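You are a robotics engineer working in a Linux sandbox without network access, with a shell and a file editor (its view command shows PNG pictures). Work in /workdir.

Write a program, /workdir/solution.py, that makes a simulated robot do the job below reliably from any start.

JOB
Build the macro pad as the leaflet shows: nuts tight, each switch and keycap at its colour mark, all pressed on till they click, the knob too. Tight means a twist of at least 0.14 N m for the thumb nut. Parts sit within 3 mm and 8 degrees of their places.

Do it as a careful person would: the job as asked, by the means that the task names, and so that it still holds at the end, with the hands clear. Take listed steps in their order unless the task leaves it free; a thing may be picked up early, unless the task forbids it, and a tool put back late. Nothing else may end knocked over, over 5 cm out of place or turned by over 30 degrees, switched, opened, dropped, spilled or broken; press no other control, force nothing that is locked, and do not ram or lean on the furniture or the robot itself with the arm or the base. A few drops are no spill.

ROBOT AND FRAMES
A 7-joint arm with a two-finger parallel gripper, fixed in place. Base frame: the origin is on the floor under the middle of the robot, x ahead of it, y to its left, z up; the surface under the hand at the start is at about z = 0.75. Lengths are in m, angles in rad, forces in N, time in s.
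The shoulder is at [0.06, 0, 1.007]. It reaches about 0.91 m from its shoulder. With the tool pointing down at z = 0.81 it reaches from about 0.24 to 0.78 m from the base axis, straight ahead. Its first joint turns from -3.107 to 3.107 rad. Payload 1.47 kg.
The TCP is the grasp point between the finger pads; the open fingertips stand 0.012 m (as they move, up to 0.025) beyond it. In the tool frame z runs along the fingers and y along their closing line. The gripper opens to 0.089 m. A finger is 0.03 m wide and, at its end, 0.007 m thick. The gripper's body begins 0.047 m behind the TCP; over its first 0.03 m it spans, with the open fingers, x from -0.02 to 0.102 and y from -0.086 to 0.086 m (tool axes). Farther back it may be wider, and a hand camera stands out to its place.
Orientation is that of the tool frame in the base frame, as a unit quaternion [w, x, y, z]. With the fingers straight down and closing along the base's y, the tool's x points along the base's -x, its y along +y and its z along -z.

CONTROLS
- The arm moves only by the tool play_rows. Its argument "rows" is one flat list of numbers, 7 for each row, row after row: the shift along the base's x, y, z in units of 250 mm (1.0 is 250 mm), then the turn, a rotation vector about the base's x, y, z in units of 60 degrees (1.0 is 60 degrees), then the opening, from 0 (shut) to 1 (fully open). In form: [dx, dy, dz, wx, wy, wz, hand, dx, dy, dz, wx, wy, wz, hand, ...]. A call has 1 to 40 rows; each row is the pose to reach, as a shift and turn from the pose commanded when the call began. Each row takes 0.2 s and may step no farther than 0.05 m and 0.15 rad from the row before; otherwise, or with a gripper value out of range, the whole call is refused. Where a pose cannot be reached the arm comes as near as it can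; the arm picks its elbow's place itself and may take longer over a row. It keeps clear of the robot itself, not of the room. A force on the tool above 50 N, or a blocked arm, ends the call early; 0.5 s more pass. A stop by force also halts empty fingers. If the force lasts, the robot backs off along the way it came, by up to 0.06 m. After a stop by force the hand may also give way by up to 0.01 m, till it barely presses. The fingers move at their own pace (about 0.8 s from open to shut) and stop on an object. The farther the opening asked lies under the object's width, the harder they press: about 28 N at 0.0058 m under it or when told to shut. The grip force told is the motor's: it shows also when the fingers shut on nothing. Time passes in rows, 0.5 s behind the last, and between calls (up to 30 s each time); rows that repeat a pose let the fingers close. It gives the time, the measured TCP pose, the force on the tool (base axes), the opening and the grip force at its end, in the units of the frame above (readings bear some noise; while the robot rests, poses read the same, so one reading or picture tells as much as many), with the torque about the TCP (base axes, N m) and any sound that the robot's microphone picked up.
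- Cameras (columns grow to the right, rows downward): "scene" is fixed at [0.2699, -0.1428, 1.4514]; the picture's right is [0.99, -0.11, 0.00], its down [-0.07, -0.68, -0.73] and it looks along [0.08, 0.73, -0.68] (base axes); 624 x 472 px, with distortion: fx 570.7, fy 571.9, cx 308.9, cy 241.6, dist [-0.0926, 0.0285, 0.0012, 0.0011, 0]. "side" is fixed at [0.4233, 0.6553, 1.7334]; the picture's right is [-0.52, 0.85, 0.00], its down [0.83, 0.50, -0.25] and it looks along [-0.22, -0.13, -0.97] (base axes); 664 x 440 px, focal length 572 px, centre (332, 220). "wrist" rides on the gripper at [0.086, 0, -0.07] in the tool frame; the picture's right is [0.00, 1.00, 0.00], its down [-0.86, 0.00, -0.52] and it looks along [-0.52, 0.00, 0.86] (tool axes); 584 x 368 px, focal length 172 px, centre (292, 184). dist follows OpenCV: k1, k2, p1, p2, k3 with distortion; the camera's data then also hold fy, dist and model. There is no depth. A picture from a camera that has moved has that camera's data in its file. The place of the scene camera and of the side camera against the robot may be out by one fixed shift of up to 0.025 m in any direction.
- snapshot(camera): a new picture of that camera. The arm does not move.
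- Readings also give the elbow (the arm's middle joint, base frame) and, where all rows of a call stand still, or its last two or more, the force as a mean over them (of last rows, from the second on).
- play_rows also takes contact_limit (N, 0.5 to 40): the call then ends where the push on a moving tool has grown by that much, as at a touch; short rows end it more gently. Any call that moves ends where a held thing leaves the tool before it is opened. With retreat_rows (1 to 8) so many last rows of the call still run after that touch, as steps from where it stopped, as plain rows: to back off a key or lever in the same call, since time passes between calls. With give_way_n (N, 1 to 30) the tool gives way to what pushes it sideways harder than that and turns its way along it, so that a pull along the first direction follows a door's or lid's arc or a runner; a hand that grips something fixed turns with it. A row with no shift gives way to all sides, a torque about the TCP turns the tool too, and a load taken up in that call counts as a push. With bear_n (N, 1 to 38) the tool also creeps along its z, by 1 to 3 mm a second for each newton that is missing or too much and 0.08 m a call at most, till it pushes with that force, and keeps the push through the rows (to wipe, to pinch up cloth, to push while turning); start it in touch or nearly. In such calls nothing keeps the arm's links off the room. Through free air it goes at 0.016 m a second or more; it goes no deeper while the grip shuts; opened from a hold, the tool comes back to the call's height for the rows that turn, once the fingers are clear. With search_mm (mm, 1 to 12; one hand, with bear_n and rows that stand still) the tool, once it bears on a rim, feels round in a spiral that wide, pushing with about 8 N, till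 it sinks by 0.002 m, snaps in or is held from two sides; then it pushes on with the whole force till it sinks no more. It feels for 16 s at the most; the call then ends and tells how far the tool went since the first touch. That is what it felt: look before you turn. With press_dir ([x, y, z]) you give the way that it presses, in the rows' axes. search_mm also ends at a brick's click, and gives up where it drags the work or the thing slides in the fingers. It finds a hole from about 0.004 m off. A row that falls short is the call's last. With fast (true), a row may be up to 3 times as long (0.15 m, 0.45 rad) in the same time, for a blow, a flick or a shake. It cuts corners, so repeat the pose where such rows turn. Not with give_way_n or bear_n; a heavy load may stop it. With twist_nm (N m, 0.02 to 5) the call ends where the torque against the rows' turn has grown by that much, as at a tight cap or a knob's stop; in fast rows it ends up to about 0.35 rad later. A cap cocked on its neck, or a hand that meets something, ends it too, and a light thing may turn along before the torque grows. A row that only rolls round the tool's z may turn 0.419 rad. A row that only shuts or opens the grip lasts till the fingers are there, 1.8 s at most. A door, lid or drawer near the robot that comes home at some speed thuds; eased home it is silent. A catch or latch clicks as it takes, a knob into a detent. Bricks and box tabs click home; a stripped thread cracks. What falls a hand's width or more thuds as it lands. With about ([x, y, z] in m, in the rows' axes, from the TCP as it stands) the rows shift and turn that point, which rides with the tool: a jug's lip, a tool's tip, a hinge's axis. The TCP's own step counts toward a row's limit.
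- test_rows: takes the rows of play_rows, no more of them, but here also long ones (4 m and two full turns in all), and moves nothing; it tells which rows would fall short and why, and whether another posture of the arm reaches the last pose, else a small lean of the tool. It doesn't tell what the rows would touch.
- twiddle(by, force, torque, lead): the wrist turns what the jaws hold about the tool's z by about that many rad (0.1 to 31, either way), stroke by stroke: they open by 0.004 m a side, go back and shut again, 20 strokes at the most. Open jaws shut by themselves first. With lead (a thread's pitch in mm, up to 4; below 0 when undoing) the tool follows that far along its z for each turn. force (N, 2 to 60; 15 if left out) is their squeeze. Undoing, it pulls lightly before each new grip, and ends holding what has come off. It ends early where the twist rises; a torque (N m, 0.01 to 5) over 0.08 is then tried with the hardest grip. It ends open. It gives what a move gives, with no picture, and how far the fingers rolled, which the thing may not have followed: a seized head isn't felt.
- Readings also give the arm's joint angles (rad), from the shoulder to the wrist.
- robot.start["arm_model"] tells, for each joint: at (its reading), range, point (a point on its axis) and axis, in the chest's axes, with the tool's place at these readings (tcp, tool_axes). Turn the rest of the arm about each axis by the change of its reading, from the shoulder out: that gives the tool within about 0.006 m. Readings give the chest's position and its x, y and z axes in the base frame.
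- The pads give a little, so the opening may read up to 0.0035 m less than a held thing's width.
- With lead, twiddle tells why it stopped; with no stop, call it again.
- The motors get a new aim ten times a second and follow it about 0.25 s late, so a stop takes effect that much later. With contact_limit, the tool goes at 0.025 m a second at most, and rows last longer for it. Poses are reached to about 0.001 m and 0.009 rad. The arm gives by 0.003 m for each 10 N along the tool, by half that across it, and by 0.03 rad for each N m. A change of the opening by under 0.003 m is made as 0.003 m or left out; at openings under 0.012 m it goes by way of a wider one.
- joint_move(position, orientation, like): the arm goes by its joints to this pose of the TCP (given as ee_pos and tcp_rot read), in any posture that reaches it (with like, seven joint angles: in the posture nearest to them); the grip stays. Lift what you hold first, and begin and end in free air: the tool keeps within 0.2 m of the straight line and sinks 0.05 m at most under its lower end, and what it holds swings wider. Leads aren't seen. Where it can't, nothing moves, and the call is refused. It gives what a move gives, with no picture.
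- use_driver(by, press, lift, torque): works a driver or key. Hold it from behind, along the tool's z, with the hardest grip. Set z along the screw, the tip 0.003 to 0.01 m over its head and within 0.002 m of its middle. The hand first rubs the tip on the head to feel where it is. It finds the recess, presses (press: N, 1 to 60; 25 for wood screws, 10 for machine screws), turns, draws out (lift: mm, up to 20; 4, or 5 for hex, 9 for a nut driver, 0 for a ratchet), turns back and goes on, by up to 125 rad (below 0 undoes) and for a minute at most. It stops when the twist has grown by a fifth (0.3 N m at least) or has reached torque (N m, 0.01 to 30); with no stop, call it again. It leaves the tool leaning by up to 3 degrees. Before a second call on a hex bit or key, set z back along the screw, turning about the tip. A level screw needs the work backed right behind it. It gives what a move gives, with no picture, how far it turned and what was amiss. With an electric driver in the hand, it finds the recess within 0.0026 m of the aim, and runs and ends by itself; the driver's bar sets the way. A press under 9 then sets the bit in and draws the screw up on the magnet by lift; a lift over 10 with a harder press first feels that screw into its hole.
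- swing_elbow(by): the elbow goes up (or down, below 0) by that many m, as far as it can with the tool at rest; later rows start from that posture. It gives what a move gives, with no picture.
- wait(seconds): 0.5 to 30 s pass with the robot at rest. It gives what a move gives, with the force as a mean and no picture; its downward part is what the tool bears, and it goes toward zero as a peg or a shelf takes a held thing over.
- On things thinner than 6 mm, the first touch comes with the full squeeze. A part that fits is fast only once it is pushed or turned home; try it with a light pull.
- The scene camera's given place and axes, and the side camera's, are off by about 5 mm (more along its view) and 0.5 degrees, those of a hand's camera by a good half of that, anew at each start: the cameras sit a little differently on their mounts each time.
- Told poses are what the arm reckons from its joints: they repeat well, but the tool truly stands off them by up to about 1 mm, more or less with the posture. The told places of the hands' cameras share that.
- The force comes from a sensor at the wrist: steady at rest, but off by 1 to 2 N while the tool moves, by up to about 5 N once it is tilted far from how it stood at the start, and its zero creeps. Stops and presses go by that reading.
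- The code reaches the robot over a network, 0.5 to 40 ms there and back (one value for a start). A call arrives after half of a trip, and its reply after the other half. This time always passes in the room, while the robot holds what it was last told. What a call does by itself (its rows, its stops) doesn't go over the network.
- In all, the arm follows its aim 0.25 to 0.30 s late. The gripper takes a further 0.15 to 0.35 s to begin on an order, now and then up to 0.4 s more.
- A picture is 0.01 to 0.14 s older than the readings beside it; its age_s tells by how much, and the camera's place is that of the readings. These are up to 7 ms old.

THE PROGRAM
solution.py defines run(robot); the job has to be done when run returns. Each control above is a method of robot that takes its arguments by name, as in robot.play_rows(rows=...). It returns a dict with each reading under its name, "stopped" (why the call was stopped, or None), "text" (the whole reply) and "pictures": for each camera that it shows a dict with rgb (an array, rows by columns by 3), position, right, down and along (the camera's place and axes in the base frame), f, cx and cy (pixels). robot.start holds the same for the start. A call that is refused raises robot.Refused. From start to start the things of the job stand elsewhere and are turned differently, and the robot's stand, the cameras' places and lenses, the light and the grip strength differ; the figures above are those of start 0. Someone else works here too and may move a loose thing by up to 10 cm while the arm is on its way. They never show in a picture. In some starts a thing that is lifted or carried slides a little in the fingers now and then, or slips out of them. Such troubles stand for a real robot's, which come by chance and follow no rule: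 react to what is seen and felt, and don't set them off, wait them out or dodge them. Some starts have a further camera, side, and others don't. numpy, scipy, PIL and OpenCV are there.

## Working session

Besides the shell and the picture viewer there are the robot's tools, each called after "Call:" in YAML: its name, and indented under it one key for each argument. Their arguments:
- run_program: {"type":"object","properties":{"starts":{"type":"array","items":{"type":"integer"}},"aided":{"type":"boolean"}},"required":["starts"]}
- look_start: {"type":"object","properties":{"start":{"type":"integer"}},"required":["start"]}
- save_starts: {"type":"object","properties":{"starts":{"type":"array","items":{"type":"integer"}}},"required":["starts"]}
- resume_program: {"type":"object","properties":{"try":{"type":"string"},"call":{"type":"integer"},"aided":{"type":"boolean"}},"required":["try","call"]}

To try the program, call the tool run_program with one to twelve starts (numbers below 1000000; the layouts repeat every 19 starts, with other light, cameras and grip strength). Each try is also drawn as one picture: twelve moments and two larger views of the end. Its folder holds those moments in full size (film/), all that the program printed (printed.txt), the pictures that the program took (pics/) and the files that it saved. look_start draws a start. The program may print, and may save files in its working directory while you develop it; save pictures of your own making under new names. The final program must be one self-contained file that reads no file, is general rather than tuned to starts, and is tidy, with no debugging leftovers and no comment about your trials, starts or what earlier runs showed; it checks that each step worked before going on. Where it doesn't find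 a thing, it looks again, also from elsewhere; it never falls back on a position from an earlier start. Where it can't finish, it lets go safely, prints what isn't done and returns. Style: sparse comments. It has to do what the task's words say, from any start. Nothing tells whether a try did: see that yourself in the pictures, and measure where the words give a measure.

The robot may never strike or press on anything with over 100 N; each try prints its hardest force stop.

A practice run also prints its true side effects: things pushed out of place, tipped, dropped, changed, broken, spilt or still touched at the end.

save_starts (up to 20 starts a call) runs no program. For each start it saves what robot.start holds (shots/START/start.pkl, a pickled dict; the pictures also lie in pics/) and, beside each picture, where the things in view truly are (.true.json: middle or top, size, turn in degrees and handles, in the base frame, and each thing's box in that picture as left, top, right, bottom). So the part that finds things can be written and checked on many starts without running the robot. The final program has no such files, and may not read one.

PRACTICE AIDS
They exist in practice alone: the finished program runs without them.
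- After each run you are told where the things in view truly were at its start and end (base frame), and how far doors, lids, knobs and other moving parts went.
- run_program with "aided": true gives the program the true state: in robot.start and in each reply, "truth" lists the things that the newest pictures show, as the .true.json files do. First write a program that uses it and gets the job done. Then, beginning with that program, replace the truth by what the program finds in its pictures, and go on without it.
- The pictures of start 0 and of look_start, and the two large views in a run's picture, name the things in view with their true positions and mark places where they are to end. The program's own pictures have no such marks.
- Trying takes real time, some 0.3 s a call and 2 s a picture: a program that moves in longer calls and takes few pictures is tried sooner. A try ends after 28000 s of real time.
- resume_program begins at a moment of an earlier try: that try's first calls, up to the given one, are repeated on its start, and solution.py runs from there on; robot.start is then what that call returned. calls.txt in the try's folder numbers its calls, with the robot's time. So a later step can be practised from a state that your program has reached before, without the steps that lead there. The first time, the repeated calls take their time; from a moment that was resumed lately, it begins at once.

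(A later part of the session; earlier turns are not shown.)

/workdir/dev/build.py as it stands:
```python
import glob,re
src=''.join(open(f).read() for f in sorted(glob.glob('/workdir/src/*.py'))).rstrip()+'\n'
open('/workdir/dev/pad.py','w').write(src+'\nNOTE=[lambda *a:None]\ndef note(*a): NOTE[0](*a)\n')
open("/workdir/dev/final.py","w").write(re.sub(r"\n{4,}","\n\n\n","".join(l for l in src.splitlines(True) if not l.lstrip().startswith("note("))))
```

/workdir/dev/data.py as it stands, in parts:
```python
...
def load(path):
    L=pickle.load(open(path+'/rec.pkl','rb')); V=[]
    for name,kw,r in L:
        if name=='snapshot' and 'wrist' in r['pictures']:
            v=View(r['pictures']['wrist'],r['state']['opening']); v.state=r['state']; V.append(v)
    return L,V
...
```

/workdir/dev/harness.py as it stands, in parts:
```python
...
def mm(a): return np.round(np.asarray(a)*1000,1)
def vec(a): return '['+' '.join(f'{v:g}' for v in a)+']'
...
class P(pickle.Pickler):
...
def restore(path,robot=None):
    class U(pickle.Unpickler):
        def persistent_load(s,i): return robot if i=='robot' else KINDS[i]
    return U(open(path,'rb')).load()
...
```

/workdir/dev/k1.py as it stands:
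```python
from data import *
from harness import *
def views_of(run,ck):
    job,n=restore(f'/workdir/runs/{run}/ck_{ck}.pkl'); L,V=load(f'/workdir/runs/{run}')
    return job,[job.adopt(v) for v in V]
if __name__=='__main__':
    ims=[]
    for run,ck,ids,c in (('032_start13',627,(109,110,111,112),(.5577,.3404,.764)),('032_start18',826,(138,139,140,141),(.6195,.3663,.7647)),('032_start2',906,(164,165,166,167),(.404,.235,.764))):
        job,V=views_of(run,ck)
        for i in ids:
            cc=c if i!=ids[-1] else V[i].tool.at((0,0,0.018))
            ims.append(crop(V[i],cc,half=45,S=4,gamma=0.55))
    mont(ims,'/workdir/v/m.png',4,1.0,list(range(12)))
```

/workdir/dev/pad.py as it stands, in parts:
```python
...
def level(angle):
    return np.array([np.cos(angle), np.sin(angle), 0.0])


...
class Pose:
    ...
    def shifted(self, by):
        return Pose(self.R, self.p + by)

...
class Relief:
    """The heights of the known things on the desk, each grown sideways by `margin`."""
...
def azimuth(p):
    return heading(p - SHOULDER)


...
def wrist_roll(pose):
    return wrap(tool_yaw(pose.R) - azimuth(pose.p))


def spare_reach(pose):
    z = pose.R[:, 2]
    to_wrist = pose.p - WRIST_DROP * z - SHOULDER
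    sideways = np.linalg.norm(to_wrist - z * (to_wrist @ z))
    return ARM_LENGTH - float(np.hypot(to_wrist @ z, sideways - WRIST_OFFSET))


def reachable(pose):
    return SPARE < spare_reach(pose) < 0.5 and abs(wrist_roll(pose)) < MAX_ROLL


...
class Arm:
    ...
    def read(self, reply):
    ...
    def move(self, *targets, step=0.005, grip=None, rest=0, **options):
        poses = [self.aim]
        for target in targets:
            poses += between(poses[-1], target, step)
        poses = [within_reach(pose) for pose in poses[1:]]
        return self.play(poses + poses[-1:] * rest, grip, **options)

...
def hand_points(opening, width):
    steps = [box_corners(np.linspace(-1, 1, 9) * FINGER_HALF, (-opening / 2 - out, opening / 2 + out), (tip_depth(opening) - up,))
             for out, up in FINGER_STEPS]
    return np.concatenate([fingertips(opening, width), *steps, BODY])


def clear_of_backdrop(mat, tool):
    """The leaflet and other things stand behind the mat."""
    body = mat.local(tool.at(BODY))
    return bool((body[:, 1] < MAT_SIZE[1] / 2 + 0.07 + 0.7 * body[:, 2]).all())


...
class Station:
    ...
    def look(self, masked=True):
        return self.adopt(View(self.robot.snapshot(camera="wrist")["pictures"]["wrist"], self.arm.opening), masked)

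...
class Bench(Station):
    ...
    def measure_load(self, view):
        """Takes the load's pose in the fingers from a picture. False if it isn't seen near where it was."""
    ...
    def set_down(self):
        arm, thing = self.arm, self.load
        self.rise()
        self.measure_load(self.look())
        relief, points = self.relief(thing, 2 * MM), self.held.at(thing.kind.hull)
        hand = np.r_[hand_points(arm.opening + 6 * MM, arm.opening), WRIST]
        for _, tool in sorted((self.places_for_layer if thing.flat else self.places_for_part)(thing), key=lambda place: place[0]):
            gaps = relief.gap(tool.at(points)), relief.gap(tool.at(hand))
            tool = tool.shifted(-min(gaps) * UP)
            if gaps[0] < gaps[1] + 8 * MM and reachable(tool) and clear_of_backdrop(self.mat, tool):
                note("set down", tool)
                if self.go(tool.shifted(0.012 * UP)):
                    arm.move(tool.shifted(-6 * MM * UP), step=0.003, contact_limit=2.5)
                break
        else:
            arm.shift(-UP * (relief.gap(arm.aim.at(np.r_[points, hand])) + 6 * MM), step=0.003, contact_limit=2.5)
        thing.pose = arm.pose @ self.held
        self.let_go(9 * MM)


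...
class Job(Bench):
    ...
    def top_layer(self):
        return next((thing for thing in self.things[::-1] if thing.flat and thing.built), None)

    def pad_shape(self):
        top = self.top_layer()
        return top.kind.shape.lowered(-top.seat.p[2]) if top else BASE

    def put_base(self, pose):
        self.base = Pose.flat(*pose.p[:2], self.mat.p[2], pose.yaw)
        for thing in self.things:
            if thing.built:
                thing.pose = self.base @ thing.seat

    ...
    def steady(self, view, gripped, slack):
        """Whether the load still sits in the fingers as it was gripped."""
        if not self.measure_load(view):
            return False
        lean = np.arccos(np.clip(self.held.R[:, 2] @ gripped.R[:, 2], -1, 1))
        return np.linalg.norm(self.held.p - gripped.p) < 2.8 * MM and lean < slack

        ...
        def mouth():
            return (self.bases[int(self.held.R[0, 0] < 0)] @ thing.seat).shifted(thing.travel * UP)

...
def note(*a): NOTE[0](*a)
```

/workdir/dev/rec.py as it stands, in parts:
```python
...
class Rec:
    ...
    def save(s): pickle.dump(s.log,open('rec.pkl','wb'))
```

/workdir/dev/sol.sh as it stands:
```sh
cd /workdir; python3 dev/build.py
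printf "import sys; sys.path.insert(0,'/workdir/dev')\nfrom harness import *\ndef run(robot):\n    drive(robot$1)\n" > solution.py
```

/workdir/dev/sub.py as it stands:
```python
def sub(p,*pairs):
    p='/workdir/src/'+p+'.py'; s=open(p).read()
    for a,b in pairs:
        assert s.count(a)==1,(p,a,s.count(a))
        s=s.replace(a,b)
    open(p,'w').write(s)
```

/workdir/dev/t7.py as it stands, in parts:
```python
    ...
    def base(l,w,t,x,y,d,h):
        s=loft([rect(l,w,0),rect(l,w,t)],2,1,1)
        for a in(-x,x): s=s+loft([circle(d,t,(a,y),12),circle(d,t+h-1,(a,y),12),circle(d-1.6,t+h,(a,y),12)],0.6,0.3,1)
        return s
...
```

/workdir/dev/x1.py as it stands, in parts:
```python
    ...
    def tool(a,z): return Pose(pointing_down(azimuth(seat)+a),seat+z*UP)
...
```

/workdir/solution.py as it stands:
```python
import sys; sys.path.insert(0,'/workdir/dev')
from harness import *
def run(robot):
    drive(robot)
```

```bash
cd /workdir; grep -v "  #" runs/056_start224/out.txt | cut -c1-130 | awk -F/ '($1<=160)' | head -44; for s in 226 228; do grep -B3 -A3 "find pad" runs/056_start$s/out.txt | cut -c1-130; done
```

```text
0/0 mat [308 388 756]y-45.0t[0 0]
27/12 mat [322.1 392.5 755.9]y-45.0t[0 0] 0.76 [0.6 1.4 -7.6]y0.4t[-0 -0.1]
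27/12 circuit board 0.75 [194.1 522.6 765.3]y137.2t[-1.2 1.4]
27/12 spacer 0.88 [119.4 472.5 764.3]y-45.0t[-1.4 1.5]
27/12 switch plate 0.20 [435.5 102.9 771.4]y-53.3t[17.7 -30.6]
27/12 base 0.60 [428 412.9 755.9]y-45.0t[0 0]
27/12 missing ['switch plate']
36/16 pad 0.79 0.67 [-1 -4.4 0]y-0.0t[0 0]
36/16 bases [423.6 411 755.6]y-45.0t[0 0] [425.2 409.7 756.3]y-45.0t[0 0] 0.23
-- circuit board call 36 90s
40/18 confirm circuit board 0.81 [193.9 522.7 765.3]y137.2t[0.5 -0.7]
40/18 grasp True 0.84 0.35 54.0m 64.0m [7.5 -0 26]y180.0t[0 16]v
43/19 hover 0.76 [-0.3 -0.1 -0]y-0.0t[0 0]
45/19 gripped 54.1m [-0.5 -0.2 0.6] -0.7m
51/20 pad 0.56 0.77 [0.4 0.1 0]y0.1t[0 0]
54/21 in hand 0.69 [-0.5 0.5 -0.2]y-0.4t[-0.7 -0]
56/21 try [0 0 0]mm [-0.9 -0 -4.6]y0.1t[0.1 -0.1] [-1 0.4 -1.4] True
57/22 in hand 0.74 [0.2 0.1 1.1]y0.0t[-0.3 -5.1]
59/23 in hand 0.70 [-1.5 -0.1 0.7]y0.0t[0.2 -2.5]
61/23 try [0.5 0.2 -0.6]mm [-0.4 0.3 -2.3]y0.3t[-0 -0.1] [-0.6 0.5 -1.2] True
66/23 try [0.1 -0.3 -0.2]mm [-0.1 -0.9 -2.6]y-0.2t[-0 0.1] [-0.7 1.1 -0.4] True
68/24 in hand 0.70 [-0.5 0.1 0.8]y-0.1t[0.1 -5]
72/24 try [0.1 0.5 -0.1]mm [0.1 0.6 0.3]y-0.1t[-0.2 -0] [-0.5 -0.1 0.5] True
77/24 try [0.2 -0.4 0.1]mm [1.4 -0.1 0.8]y0.2t[0.1 -0] [0.1 -0.4 0.1] True
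82/24 try [0.1 -0.4 1.1]mm [1.2 -0.3 0.7]y-0.2t[0.1 0] [0.6 0.2 -0.1] True
84/25 in hand 0.71 [-0.2 0.2 0.6]y-0.0t[-0.2 -0.5]
86/25 try [-0.1 -0.4 2.2]mm [-0.5 0.1 -5.7]y0.2t[0 0.2] [0.3 0 0.4] True
87/26 in hand 0.70 [-0.8 -0.2 1.8]y0.1t[0.1 -4.1]
89/27 in hand 0.77 [0.3 -0.2 -1.5]y0.1t[-0.4 -3.9]
93/27 try [-0.1 -0.4 2.2]mm [-0.4 -1.1 -0.1]y-0.1t[0.2 0.3] [0 0.8 -1.8] True
98/27 try [0.1 -0.4 1.1]mm [-0.3 -0.6 -0.5]y0.1t[0 0.2] [-0.6 1 -1.4] True
100/28 in hand 0.72 [-2.8 0.4 2.6]y-0.1t[0 -2.8]
104/28 try [0.1 -0.2 -0.9]mm [-0.1 -0 -7.3]y-0.3t[-0.2 0] [0.3 0.1 0] True
105/29 in hand 0.72 [0.1 0 1.4]y0.4t[0.6 -3.9]
107/30 in hand 0.72 [-1.2 0.2 0.6]y-0.1t[-0.2 0.5]
111/30 try [0.5 -0.3 1.8]mm [0.7 0.8 -2.6]y-0.2t[-0 0.1] [0.3 0.3 -0.1] True
116/30 try [0.4 -0.1 0.4]mm [0.4 -0.5 -2.8]y-0.2t[-0 0.1] [0.1 0 -0.1] True
119/31 in hand 0.75 [1.8 -0.5 -1.2]y0.4t[0.1 -0.4]
119/31 set down [222.4 527.3 783.8]y134.7t[30.5 31.1]v
129/33 stray spacer -46.4m [423 411.8 764]y-44.7t[2 -3.5]
129/33 stray spacer 0.45 [346.4 679.4 788.8]y132.5t[-0.4 -4.2]
129/33 stray switch plate 0.55 [293.6 269 767.8]y-28.8t[23.5 -21.8]
129/33 stray switch plate 0.24 [662.4 403.3 771.6]y-45.0t[3.6 -3.4]
-- circuit board call 129 188s
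44/19 touched [-0.4 0.3 -1.6]mm 2.3m
46/19 gripped 54.1m [0.7 -0.1 2.2] -1.5m
51/20 pad 0.63 0.2m [-0.3 0 0]y0.1t[0 0]
73/30 find pad 0.84 [389.2 374.5 755.2]y-45.1t[0 0]
77/31 pad 0.66 22.5m [-0.1 0.1 0]y0.2t[0 0]
81/32 in hand 0.72 [-1.4 0.6 1.7]y0.2t[-0.5 0.6]
85/32 try [0 0 0]mm [0.2 0.2 -11]y0.4t[-0.1 -0.1] [0 0.2 -0.4] False
60/23 touched [-0.2 0 -1.3]mm 1.4m
62/23 gripped 54.0m [-0.4 -1.4 2] -1.4m
67/24 pad 0.67 30.4m [-0.4 0.1 0]y0.1t[0 0]
89/34 find pad 0.75 [353.5 551.9 755.4]y-44.9t[0 0]
93/35 pad 0.67 12.1m [0.4 0.3 0]y0.1t[0 0]
97/36 in hand 0.76 [-4.2 0.3 1.4]y-0.0t[1.3 0.6]
99/36 try [0 0 0]mm [-0.7 0 0.4]y-0.0t[-0.3 0.1] [0.4 0 0.2] True
```

```bash
cd /workdir; cat > /tmp/e9.py <<'E'
import sys; sys.path.insert(0,'/workdir/dev')
from sub import sub
sub('i_job',
('''            self.find_pad()
            return
        if not self.top_layer() and''','''            self.find_pad(0)
            return
        if not self.top_layer() and'''),
('''    def follow_pad(self, views, slack=3.5 * MM):
        """Takes the pad's place from pictures, unless it is within the slack. False if they don't show it near where it was."""
        top, shape = self.top_layer(), self.pad_shape()
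''','''    def sight_pad(self, pose, slack):
        """Till the plate is on, the base's close measure holds unless the pad has moved by more than the slack."""
        if self.things[2].built or np.linalg.norm((pose.at(HOLES) - self.base.at(HOLES))[:, :2], axis=1).max() > slack:
            self.put_base(pose)
            self.bases = [self.base] * 2

    def follow_pad(self, views, slack=3.5 * MM):
        """Takes the pad's place from pictures. False if they don't show it near where it was."""
        shape = self.pad_shape()
'''),
('''        if np.linalg.norm(pose.at(HOLES) - self.base.at(HOLES), axis=1).max() > slack or (top and top.kind is PLATE):
            self.put_base(pose)
            self.bases = [self.base] * 2
        return True

    def find_pad(self):''','''        self.sight_pad(pose, slack)
        return True

    def find_pad(self, slack=2.5 * MM):'''),
('''                self.put_base(pose)
                self.bases = [self.base] * 2
                return
''','''                self.sight_pad(pose, slack)
                return
'''),
('''    def steady(self, view, gripped, slack):''','''    def steady(self, view, gripped, rock, slide=2.8 * MM):'''),
('''        return np.linalg.norm(self.held.p - gripped.p) < 2.8 * MM and lean < slack''','''        return np.linalg.norm(self.held.p - gripped.p) < slide and lean < rock'''),
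('''        """Lowers a layer over the studs. Where it meets one, it tries the likeliest other spot."""
        arm = self.arm
''','''        """Lowers a layer over the studs. Where it meets one, it tries the likeliest other spot."""
        arm, gripped = self.arm, self.held
'''),
('''and not self.measure_load(self.look()):
                return False
            target = mouth()''','''and not self.steady(self.look(), gripped, 0.25, 0.03):
                return False
            target = mouth()'''))
E
python3 /tmp/e9.py; bash dev/sol.sh ""; grep -v "  #" runs/056_start226/out.txt | cut -c1-120 | awk -F/ '($1>=585 && $1<=738)' | grep -vE "hover|twisted|touched" | head -50
```

```text
585/99 SLIPPED [271.2 246.3 761.7]y49.3t[5.6 -4.9]
589/101 confirm yellow keycap 0.76 [266.7 238.5 761.3]y-128.0t[7.5 2.6]v
589/101 grasp False 7.35 0.45 17.9m 27.9m [-1.5 18 -20.9]y88.6t[23.9 4.3]
595/102 gripped 18.2m [-1.1 -0.1 0.5] -0.4m
598/103 in hand 0.78 [0.2 -0 0.2]y-0.0t[-0 -0]
598/103 set down [244.9 271.8 782.8]y55.7t[52.1 -35.5]v
607/105 confirm yellow keycap 0.79 [263 297.9 761.6]y-33.4t[2.1 11.4]v
607/105 grasp False 7.35 0.49 18.0m 28.0m [-19.3 1.5 -19.3]y-178.5t[4.4 27.9]
613/106 gripped 18.2m [-0.7 0.1 0.9] -0.4m
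616/107 in hand 0.77 [0.2 0 0.1]y-0.0t[0 0]
616/107 set down [252.5 279 782.7]y55.4t[51.9 -35.8]v
626/109 confirm yellow keycap 0.74 [266.5 294.8 763.9]y147.8t[61.1 -38.7]v
626/109 grasp False 8.32 0.78 17.7m 27.7m [-0.2 19.3 2.2]y90.0t[72.3 0.7]
632/110 gripped 18.2m [-0.5 0.1 0.1] -0.4m
635/111 in hand 0.60 [0 0 -0.1]y0.0t[0 0]
635/111 set down [263.9 293 780.6]y55.2t[51.7 -36]v
648/113 confirm yellow keycap 31.3m [280.6 305.6 761.5]y45.9t[0 0]
648/113 search yellow keycap [252.9 274.2 761.3]y-34.8t[-2.5 1.4]v
652/115 confirm yellow keycap 0.79 [253 274.1 761]y-34.2t[-4.1 -2.3]v
652/115 grasp False 8.53 0.73 17.7m 27.7m [9.4 0.6 -19.1]y0.0t[2.1 -4.2]
658/116 gripped 18.2m [-0.6 0.3 0] -0.5m
661/117 in hand 0.85 [0.3 0 0.4]y-0.0t[-0 -0]
661/117 set down [261.6 262.7 780.5]y52.5t[50 -38.4]v
672/119 confirm yellow keycap 0.72 [267.1 274.5 763.5]y140.7t[55.8 -45.8]v
672/119 grasp False 8.27 0.78 17.6m 27.6m [-0.1 19.3 2.2]y90.0t[72.2 0.3]
681/120 gripped 18.2m [-0.7 0.1 0.1] 0.1m
684/121 in hand 0.74 [0.1 0 0.1]y-0.0t[0 -0]
684/121 set down [270 271.5 780.5]y52.3t[49.8 -38.6]v
696/123 confirm yellow keycap 25.6m [286.8 274.5 761.4]y40.7t[0 0]
696/123 search yellow keycap [255.4 253.3 761.3]y-37.0t[-1.2 0.4]v
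700/125 confirm yellow keycap 0.78 [254.4 252.4 759.8]y-37.6t[-6.1 6.4]v
700/125 grasp False 8.43 0.79 17.6m 27.6m [-0.4 -4.7 -21.9]y-90.0t[8.7 1.3]
706/126 gripped 18.2m [-0.5 0.4 0.3] -0.4m
709/127 in hand 0.78 [-0.1 -0 -0.1]y0.0t[-0 -0]
709/127 set down [261.5 262.3 780.5]y52.5t[50 -38.4]v
721/129 confirm yellow keycap 0.85 [259.4 258.6 760.9]y54.6t[0 0]
721/129 grasp True 0.15 0.58 17.5m 27.5m [0 -5 20.6]y90.0t[0 0]v
727/130 gripped 18.2m [-0.6 0.3 -0.1] 0.0m
732/131 pad 0.78 0.65 [0.1 -0.2 0]y0.0t[0 0]
732/131 in hand 0.80 [0.1 0.2 0.1]y-0.0t[-0 -0]
736/131 search -1.1m [1.1 -0.6 -7.2]mm True stopped in row 10: it sank and bears again, or is held from two sides;
738/131 BUILT yellow keycap
```

```bash
cd /workdir/dev; cat > z14.py <<'E'
from k1 import *
import re,glob,collections
rows=collections.defaultdict(list)
for f in [f for a in sys.argv[1:] for f in sorted(glob.glob(f'/workdir/runs/{a}*/out.txt'))]:
    blocks=re.split(r'(?m)^-- ',open(f).read())[1:]
    for a,b in zip(blocks,blocks[1:]):
        name=a.split(' call')[0]
        if ' set down ' not in a or b.split(' call')[0]!=name or name in('circuit board','spacer','switch plate'): continue
        try: job,_=restore(os.path.dirname(f)+f'/ck_{int(b.split(" call ")[1].split()[0])}.pkl')
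        except Exception as e: continue
        t=next(t for t in job.things if t.kind.name==name and not t.built)
        cs=re.findall(r'confirm [\w ]+? ([\d.]+) \[([-\d. ]+)\]y\S+t\[(\S+) (\S+)\](v?)[^\n]*\n[^\n]*(?:grasp|no grasp)',b)
        if not cs: continue
        m=cs[0]; p=np.array(m[1].split(),float)/1000; tl=np.hypot(float(m[2]),float(m[3])); tl=180-tl if m[4] else tl
        d=p-t.pose.p
        rows[name.split()[-1]].append((round(np.degrees(t.pose.tilt)),round(tl),int(mm(d@level(azimuth(p)))),int(mm(np.linalg.norm(d[:2]))),round(float(mm(Relief(job.mat).gap(t.pose.at(t.kind.hull)))))))
for k,r in rows.items():
    print(k,len(r),' '.join(f'{a}>{b}({c}|{d},h{h})' for a,b,c,d,h in sorted(r) if a>12 or b>12 or d>6))
E
python3 z14.py 04 05
```

```text
knob 12 24>0(-7|7,h2) 33>0(-5|5,h1) 117>84(-7|7,h3) 117>93(-5|5,h3)
nut 34 37>0(-2|2,h10) 54>0(-8|8,h2) 117>0(9|9,h1) 117>63(0|1,h1) 117>80(-6|6,h6) 180>0(0|0,h0) 180>0(1|1,h0) 180>0(1|1,h1)
switch 28 17>0(-3|3,h2) 18>0(-2|2,h3) 34>0(-4|4,h3) 37>0(-6|6,h-1) 78>166(0|5,h-3) 79>98(1|1,h2) 83>80(0|0,h2) 87>91(0|0,h0) 90>87(1|5,h0) 101>81(2|2,h2) 123>160(1|1,h3) 130>164(0|0,h2)
keycap 46 1>0(-7|7,h0) 7>172(-8|9,h0) 13>0(1|1,h1) 14>0(1|1,h0) 21>0(1|1,h1) 45>0(-6|6,h1) 45>175(-36|36,h43) 47>0(-6|6,h2) 48>0(-6|7,h2) 48>171(-37|37,h43) 90>108(1|1,h11) 94>168(11|11,h46) 99>110(0|0,h1) 113>108(-2|2,h14) 115>108(-2|2,h1) 122>111(-2|2,h1) 129>0(-19|19,h43)
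```

```bash
cd /workdir; cat dev/rec.py | head -30; ls runs/056_start226 | grep -v ck_; cd dev; python3 - <<'E'
from k1 import *
L,V=load('/workdir/runs/056_start226')
print(type(L),len(L)); print({k:(str(v)[:60]) for k,v in (L[636] if isinstance(L[636],dict) else dict(enumerate(L[636]))).items()})
E
```

```text
import pickle,sys,time,numpy as np
class Rec:
    """dev wrapper: records every call"""
    def __init__(s,robot):
        s.r=robot; s.start=robot.start; s.Refused=robot.Refused; s.log=[('start',{},robot.start)]; s.n=0; s.pics=0; s.last=robot.start
    def __getattr__(s,name):
        if name.startswith('__'): raise AttributeError(name)
        def f(**kw):
            s.n+=1
            r=getattr(s.r,name)(**kw)
            if name=='snapshot': r['state']={k:v for k,v in s.last.items() if k not in('pictures','truth')}; s.pics+=1
            elif 'ee_pos' in r: s.last=r
            s.log.append((name,{k:v for k,v in kw.items() if k!='rows'},r))
            if name!='snapshot' and 'ee_pos' in r:
                std=('hardest press','time','ee_pos','tcp_rot','contact_force','torque','opening','gripper_force','joint','elbow','chest','mean force','truth','heard: snap','the tool went')
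                extra=[l[:130] for l in r['text'].split('\n') if not l.startswith(std) and not any(w in l for w in('force on the tool changed','torque grew','it sank and'))]
                if extra: print(f"  #{s.n} {name}",r['ee_pos'],'F',r['contact_force'],'o',r['opening'],' | '.join(extra),flush=True)
            return r
        return f
    def save(s): pickle.dump(s.log,open('rec.pkl','wb'))
calls.txt
film
film.png
out.txt
pics
printed.txt
rec.pkl
solution.py
<class 'list'> 920
{0: 'play_rows', 1: '{}', 2: '{\'stopped\': None, \'text\': "time: 998.0\\nee_pos: [0.2644, 0.2'}
```

```bash
cd /workdir/dev; python3 - <<'E'
from k1 import *
L,V=load('/workdir/runs/056_start226')
for rng in (range(597,604),range(615,623),range(634,642),range(683,690)):
  for i in rng:
    n,kw,r=L[i]
    if n!='snapshot': print(i,kw,vec(mm(r['ee_pos'])),r['contact_force'],r['opening'],vec(np.round(r['joint angles'],1)),(r['stopped'] or '')[:70])
  print()
E
```

```text
597 {} [253.2 248.3 831.9] [-0.4, 0.0, -0.2] 0.0182 [0.9 -0.2 0.2 2.7 -0.4 0.7 -1.1] 
599 {} [246.1 270.9 831.4] [0.0, 0.9, -0.5] 0.0182 [0.7 -0.4 0.3 3.1 3.1 0.7 -3] 
600 {'contact_limit': 5} [246.3 271 829.3] [0.0, 0.8, -0.6] 0.0182 [0.7 -0.4 0.3 3.1 3.1 0.7 -3] 
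601 {'contact_limit': 2.5} [246.3 271.1 829.5] [0.2, 0.6, -0.5] 0.0182 [0.7 -0.4 0.3 3.1 3.1 0.7 -3] 
602 {} [246.6 271 828.9] [0.0, 0.7, -0.5] 0.0277 [0.7 -0.4 0.3 3.1 3.1 0.7 -3] 
603 {} [246.6 271.1 828.9] [0.1, 0.7, -0.3] 0.0277 [0.7 -0.4 0.3 3.1 3.1 0.7 -3] 

615 {} [249.4 305.4 832.4] [-0.5, 0.1, 0.1] 0.0182 [0.5 -0.1 0.6 2.6 -0.4 0.7 -1.2] 
617 {} [252.6 279 830.9] [0.2, 0.7, -0.4] 0.0182 [0.6 -0.4 0.4 3.1 3 0.7 -2.9] 
618 {'contact_limit': 5} [254.5 277.6 798.9] [0.2, 0.8, -0.3] 0.0182 [0.6 -0.1 0.4 3.1 3.1 0.9 -3.1] 
619 {'contact_limit': 2.5} [255.1 277.5 794.1] [0.2, 0.9, -0.6] 0.0182 [0.4 -0.1 0.6 3.1 3.1 0.9 -3.1] 
620 {} [255.1 277.5 794.1] [0.3, 0.8, -0.5] 0.0277 [0.4 -0.1 0.6 3.1 3.1 0.9 -3.1] 
621 {} [254 275.8 795.1] [0.2, 0.6, -0.5] 0.0277 [0.4 -0.1 0.6 3.1 3.1 0.9 -3] 
622 {} [253.5 275.1 828.7] [0.2, 0.8, -0.5] 0.0277 [0.5 -0.4 0.5 3.1 3 0.7 -2.9] 

634 {} [271.1 303 828.2] [-0.5, 0.4, -0.5] 0.0182 [0.1 -0.1 0.9 2.6 0.2 0.7 -0.2] 
636 {} [264.4 293.7 829.2] [0.0, 0.6, -0.5] 0.0182 [1 0.7 0 3 0 -1.7 -0] 
637 {'contact_limit': 5} [265.1 294.1 829.4] [-0.1, 0.8, -0.6] 0.0182 [0.8 0.7 0.1 3 0 -1.7 -0.1] 
638 {'contact_limit': 2.5} [266.5 295 823.9] [0.0, 0.8, -0.3] 0.0182 [0.6 0.7 0.3 3 -0 -1.6 -0.2] 
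639 {} [266.5 295 823.9] [0.0, 0.6, -0.4] 0.0271 [0.6 0.7 0.3 3 -0 -1.6 -0.2] 
640 {} [264.7 293.4 825.2] [0.0, 0.9, -0.3] 0.0271 [0.6 0.7 0.3 3 -0 -1.7 -0.2] 
641 {} [264.8 293.6 828.3] [-0.1, 0.9, -0.4] 0.0271 [0.6 0.7 0.3 3 -0 -1.6 -0.2] 

683 {} [271.8 281.3 829.7] [-0.4, 0.2, -0.1] 0.0182 [0.7 -0.2 0.3 2.6 0.1 0.6 -0] 
685 {} [269 272 829] [-0.2, 0.5, -0.3] 0.0182 [1.8 -1 -1.7 3.1 -3.1 0.7 1.8] 
686 {'contact_limit': 5} [270.1 272.3 825.7] [-0.2, 0.8, -0.6] 0.0182 [1.8 -1.2 -1.9 3.1 -3.1 0.7 1.6] 
687 {'contact_limit': 2.5} [270.1 273.4 823.7] [-0.1, 0.9, -0.4] 0.0182 [1.8 -1.2 -1.9 3.1 -3.1 0.7 1.6] 
688 {} [270.5 273.2 823.6] [-0.2, 0.9, -0.4] 0.0271 [1.8 -1.2 -1.9 3.1 -3.1 0.7 1.6] 
689 {} [259.4 259.2 833.6] [-0.1, 0.8, -0.3] 0.0271 [1.7 -1.2 -1.8 3.1 -3.1 0.7 1.6] 
```

```bash
cd /workdir/dev; cat > z15.py <<'E'
from k1 import *
import glob
out=[]
for f in sorted(glob.glob('/workdir/runs/05[1456]*/rec.pkl')):
    L=pickle.load(open(f,'rb'))
    for i,(n,kw,r) in enumerate(L):
        if n!='play_rows': continue
        w,x,y,z=r['tcp_rot']; P=Pose(Rotation.from_quat([x,y,z,w]).as_matrix(),r['ee_pos']); j=r['joint angles']
        out.append((spare_reach(P),j[3],j[5],j[4],np.degrees(np.arccos(-P.R[2,2])),np.linalg.norm((P.p-SHOULDER)[:2]),P.p[2],j[2]))
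    del L
A=np.array(out); np.save('/tmp/reach.npy',A)
E
python3 z15.py; python3 - <<'E'
import numpy as np
A=np.load('/tmp/reach.npy')
for lo in np.arange(0.34,0.62,0.02):
    for name,m in (('level',A[:,4]<35),('steep',A[:,4]>=35)):
        k=(A[:,0]>=lo)&(A[:,0]<lo+0.02)&m
        if k.sum(): print(f'{lo:.2f}',name,k.sum(),'j4',np.percentile(A[k,1],[0,50,100]).round(2),'r',np.percentile(A[k,5],[0,100]).round(2),'flip',(A[k,2]<0).sum(),(abs(A[k,3])>2).sum())
k=A[:,4]>50
for lo in np.arange(0.25,0.75,0.05):
    m=k&(A[:,5]>=lo)&(A[:,5]<lo+0.05)&(A[:,6]<0.8)
    if m.sum(): print(f'r{lo:.2f}',m.sum(),np.percentile(A[m,1],[0,50,100]).round(2),np.percentile(A[m,0],[0,100]).round(2),(A[m,2]<0).sum(),(abs(A[m,3])>2).sum())
E
```

```text
0.34 level 162 j4 [2.53 2.6  2.63] r [0.32 0.43] flip 0 0
0.34 steep 2 j4 [2.59 2.61 2.63] r [0.54 0.54] flip 2 0
0.36 level 113 j4 [2.61 2.66 2.7 ] r [0.28 0.43] flip 0 0
0.36 steep 3 j4 [2.59 2.59 2.68] r [0.49 0.53] flip 3 0
0.38 level 90 j4 [2.7  2.73 2.76] r [0.31 0.38] flip 0 0
0.38 steep 8 j4 [2.7  2.71 2.73] r [0.45 0.52] flip 8 0
0.40 level 26 j4 [2.75 2.8  2.84] r [0.3  0.37] flip 0 0
0.40 steep 10 j4 [2.77 2.81 2.84] r [0.41 0.45] flip 10 0
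0.42 level 43 j4 [2.79 2.86 2.9 ] r [0.28 0.37] flip 0 0
0.42 steep 5 j4 [2.85 2.86 2.89] r [0.39 0.43] flip 5 0
0.44 level 15 j4 [2.9  2.92 2.96] r [0.26 0.28] flip 0 0
0.44 steep 3 j4 [2.9  2.94 2.95] r [0.39 0.41] flip 3 0
0.46 level 3 j4 [2.97 2.98 2.99] r [0.25 0.3 ] flip 0 0
0.46 steep 5 j4 [3.03 3.04 3.04] r [0.36 0.42] flip 5 0
0.48 level 6 j4 [2.94 2.95 3.06] r [0.3 0.3] flip 0 0
0.48 steep 14 j4 [3.04 3.07 3.1 ] r [0.33 0.36] flip 3 11
0.50 steep 19 j4 [3.08 3.12 3.14] r [0.32 0.39] flip 2 17
0.52 steep 3 j4 [3.15 3.16 3.16] r [0.32 0.36] flip 1 2
r0.30 10 [3.07 3.1  3.14] [0.49 0.51] 0 10
r0.35 1 [2.88 2.88 2.88] [0.44 0.44] 1 0
r0.40 9 [2.77 2.81 2.85] [0.4  0.43] 9 0
r0.45 6 [2.71 2.71 2.73] [0.38 0.39] 6 0
r0.50 2 [2.46 2.47 2.48] [0.31 0.32] 2 0
r0.55 25 [2.28 2.34 2.42] [0.26 0.31] 25 0
r0.60 9 [2.2  2.22 2.23] [0.24 0.26] 9 0/workdir/dev/z15.py:9: RuntimeWarning: invalid value encountered in arccos
  out.append((spare_reach(P),j[3],j[5],j[4],np.degrees(np.arccos(-P.R[2,2])),np.linalg.norm((P.p-SHOULDER)[:2]),P.p[2],j[2]))
```

```bash
cd /workdir; cat > /tmp/e10.py <<'E'
import sys; sys.path.insert(0,'/workdir/dev')
from sub import sub
sub('f_arm',
('''    return SPARE < spare_reach(pose) < 0.5 and abs(wrist_roll(pose)) < MAX_ROLL''',
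'''    """A hand that leans out near the robot folds the elbow onto its stop."""
    return SPARE < spare_reach(pose) < 0.37 + 0.13 * pose.R[2, 2] ** 2 and abs(wrist_roll(pose)) < MAX_ROLL'''))
sub('h_bench',
('''        hand = np.r_[hand_points(arm.opening + 6 * MM, arm.opening), WRIST]
''','''        hand, tried = np.r_[hand_points(arm.opening + 6 * MM, arm.opening), WRIST], []
'''),
('''            if gaps[0] < gaps[1] + 8 * MM and reachable(tool) and clear_of_backdrop(self.mat, tool):
                note("set down", tool)
                if self.go(tool.shifted(0.012 * UP)):
                    arm.move(tool.shifted(-6 * MM * UP), step=0.003, contact_limit=2.5)
                break
''','''            untried = all(np.linalg.norm(tool.p - spot) > 0.04 for spot in tried)
            if gaps[0] < gaps[1] + 8 * MM and reachable(tool) and clear_of_backdrop(self.mat, tool) and untried:
                note("set down", tool)
                tried.append(tool.p)
                if self.go(tool.shifted(0.012 * UP)):
                    arm.move(tool.shifted(-6 * MM * UP), step=0.003, contact_limit=2.5)
                if arm.pose.p[2] < tool.p[2] + 9 * MM or len(tried) > 2:
                    break
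'''))
E
python3 /tmp/e10.py; bash dev/sol.sh ",resume='056_start226/ck_585.pkl',until=15"
```

```text
(no output)
```

Call:
resume_program:
  try: "056_start226"
  call: 585

```text
start 226: the program ran to its end; ended at 1049 s after 87 calls; force stops 0; side effects: none; picture: runs/057_start226/film.png
truly, at the start (base frame, m): circuit board middle [0.201, 0.606, 0.769], turned -143.0 degrees; spacer frame middle [0.083, 0.437, 0.766], turned -45.0 degrees; switch plate middle [0.144, 0.498, 0.765], turned -45.0 degrees; thumb nut middle [0.486, 0.241, 0.761], turned 71.0 degrees; thumb nut middle [0.571, 0.241, 0.761], turned -134.0 degrees; red key switch middle [0.387, 0.284, 0.764], turned 53.0 degrees; orange key switch middle [0.269, 0.415, 0.764], turned -169.0 degrees; yellow key switch middle [0.426, 0.207, 0.764], turned -169.0 degrees; green key switch middle [0.333, 0.33, 0.764], turned -19.0 degrees; blue key switch middle [0.373, 0.248, 0.764], turned -56.0 degrees; purple key switch middle [0.321, 0.266, 0.764], turned -20.0 degrees; red keycap middle [0.207, 0.279, 0.761], turned 123.0 degrees; orange keycap middle [0.338, 0.166, 0.761], turned -156.0 degrees; yellow keycap middle [0.243, 0.212, 0.76], turned -156.0 degrees; green keycap middle [0.4, 0.099, 0.761], turned 122.0 degrees; blue keycap middle [0.229, 0.33, 0.761], turned -161.0 degrees
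truly, at the end (base frame, m): circuit board middle [0.388, 0.375, 0.779], turned -45.0 degrees; spacer frame middle [0.389, 0.375, 0.774], turned -45.0 degrees; switch plate middle [0.388, 0.375, 0.776], turned -45.0 degrees; thumb nut middle [0.466, 0.309, 0.783], turned 139.0 degrees; thumb nut middle [0.323, 0.452, 0.783], turned 91.0 degrees; red key switch middle [0.338, 0.426, 0.78], turned -135.0 degrees; orange key switch middle [0.353, 0.41, 0.78], turned -45.0 degrees; yellow key switch middle [0.369, 0.394, 0.78], turned -135.0 degrees; green key switch middle [0.385, 0.378, 0.78], turned 134.0 degrees; blue key switch middle [0.401, 0.362, 0.78], turned -45.0 degrees; purple key switch middle [0.417, 0.346, 0.78], turned 135.0 degrees; red keycap middle [0.338, 0.426, 0.79], turned 135.0 degrees; orange keycap middle [0.354, 0.41, 0.79], turned 45.0 degrees; yellow keycap middle [0.369, 0.394, 0.79], turned -135.0 degrees; green keycap middle [0.385, 0.378, 0.79], turned -46.0 degrees; blue keycap middle [0.229, 0.33, 0.761], turned -161.0 degrees
```

```bash
cd /workdir; grep -v "  #" runs/057_start226/out.txt | cut -c1-110 | grep -vE "hover|twisted|touched|gripped|in hand" | head -30; cd dev; python3 z14.py 057
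```

```text
-- yellow keycap call 585 0s
589/2 confirm yellow keycap 0.79 [266.2 237.8 761.4]y-128.7t[0.3 9.9]v
589/2 grasp False 9.07 0.80 18.1m 28.1m [1.7 -5.3 -20.2]y-90.0t[7.9 -6]
598/4 set down [264 244.5 780.5]y-21.1t[-22.7 -58.8]v
-- yellow keycap call 604 23s
608/6 confirm yellow keycap 0.78 [276.8 240.4 763.1]y70.3t[-24.3 -67.9]v
608/6 grasp False 8.24 0.78 17.5m 27.5m [-0 19.3 2.2]y90.0t[72.1 0]
617/8 set down [266.1 243.3 780.6]y-21.1t[-22.7 -58.8]v
-- yellow keycap call 623 43s
627/10 confirm yellow keycap 0.85 [272 241 762.5]y68.8t[0 0]
627/10 grasp True 0.15 0.58 17.5m 27.5m [0 5 20.6]y-90.0t[0 0]v
639/12 pad 0.78 0.64 [0.1 -0.2 0]y0.1t[0 0]
645/12 search -0.5m [0.4 -0.7 -6.6]mm True stopped in row 10: it sank and bears again, or is held from two sid
647/12 BUILT yellow keycap
-- green keycap call 647 71s
651/14 confirm green keycap 0.79 [400.7 99.7 761.2]y31.6t[0 0]
651/14 grasp True 0.15 0.58 17.5m 27.5m [0 5 20.6]y-90.0t[0 0]v
663/16 pad 0.79 0.38 [0.2 0 0]y0.0t[0 0]
669/16 search -0.7m [0 -0.6 -6.8]mm True stopped in row 7: it sank and bears again, or is held from two sides;
671/16 BUILT green keycap
ALL DONE
end 672 97s
keycap 2 55>0(-1|6,h1) 112>108(0|1,h2)
```

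```bash
cd /workdir; bash dev/sol.sh ""; rm -rf runs/03* runs/02* 2>/dev/null; df -h /workdir | tail -1
```

```text
/dev/vda        252G  7.3G   74G   9% /
```

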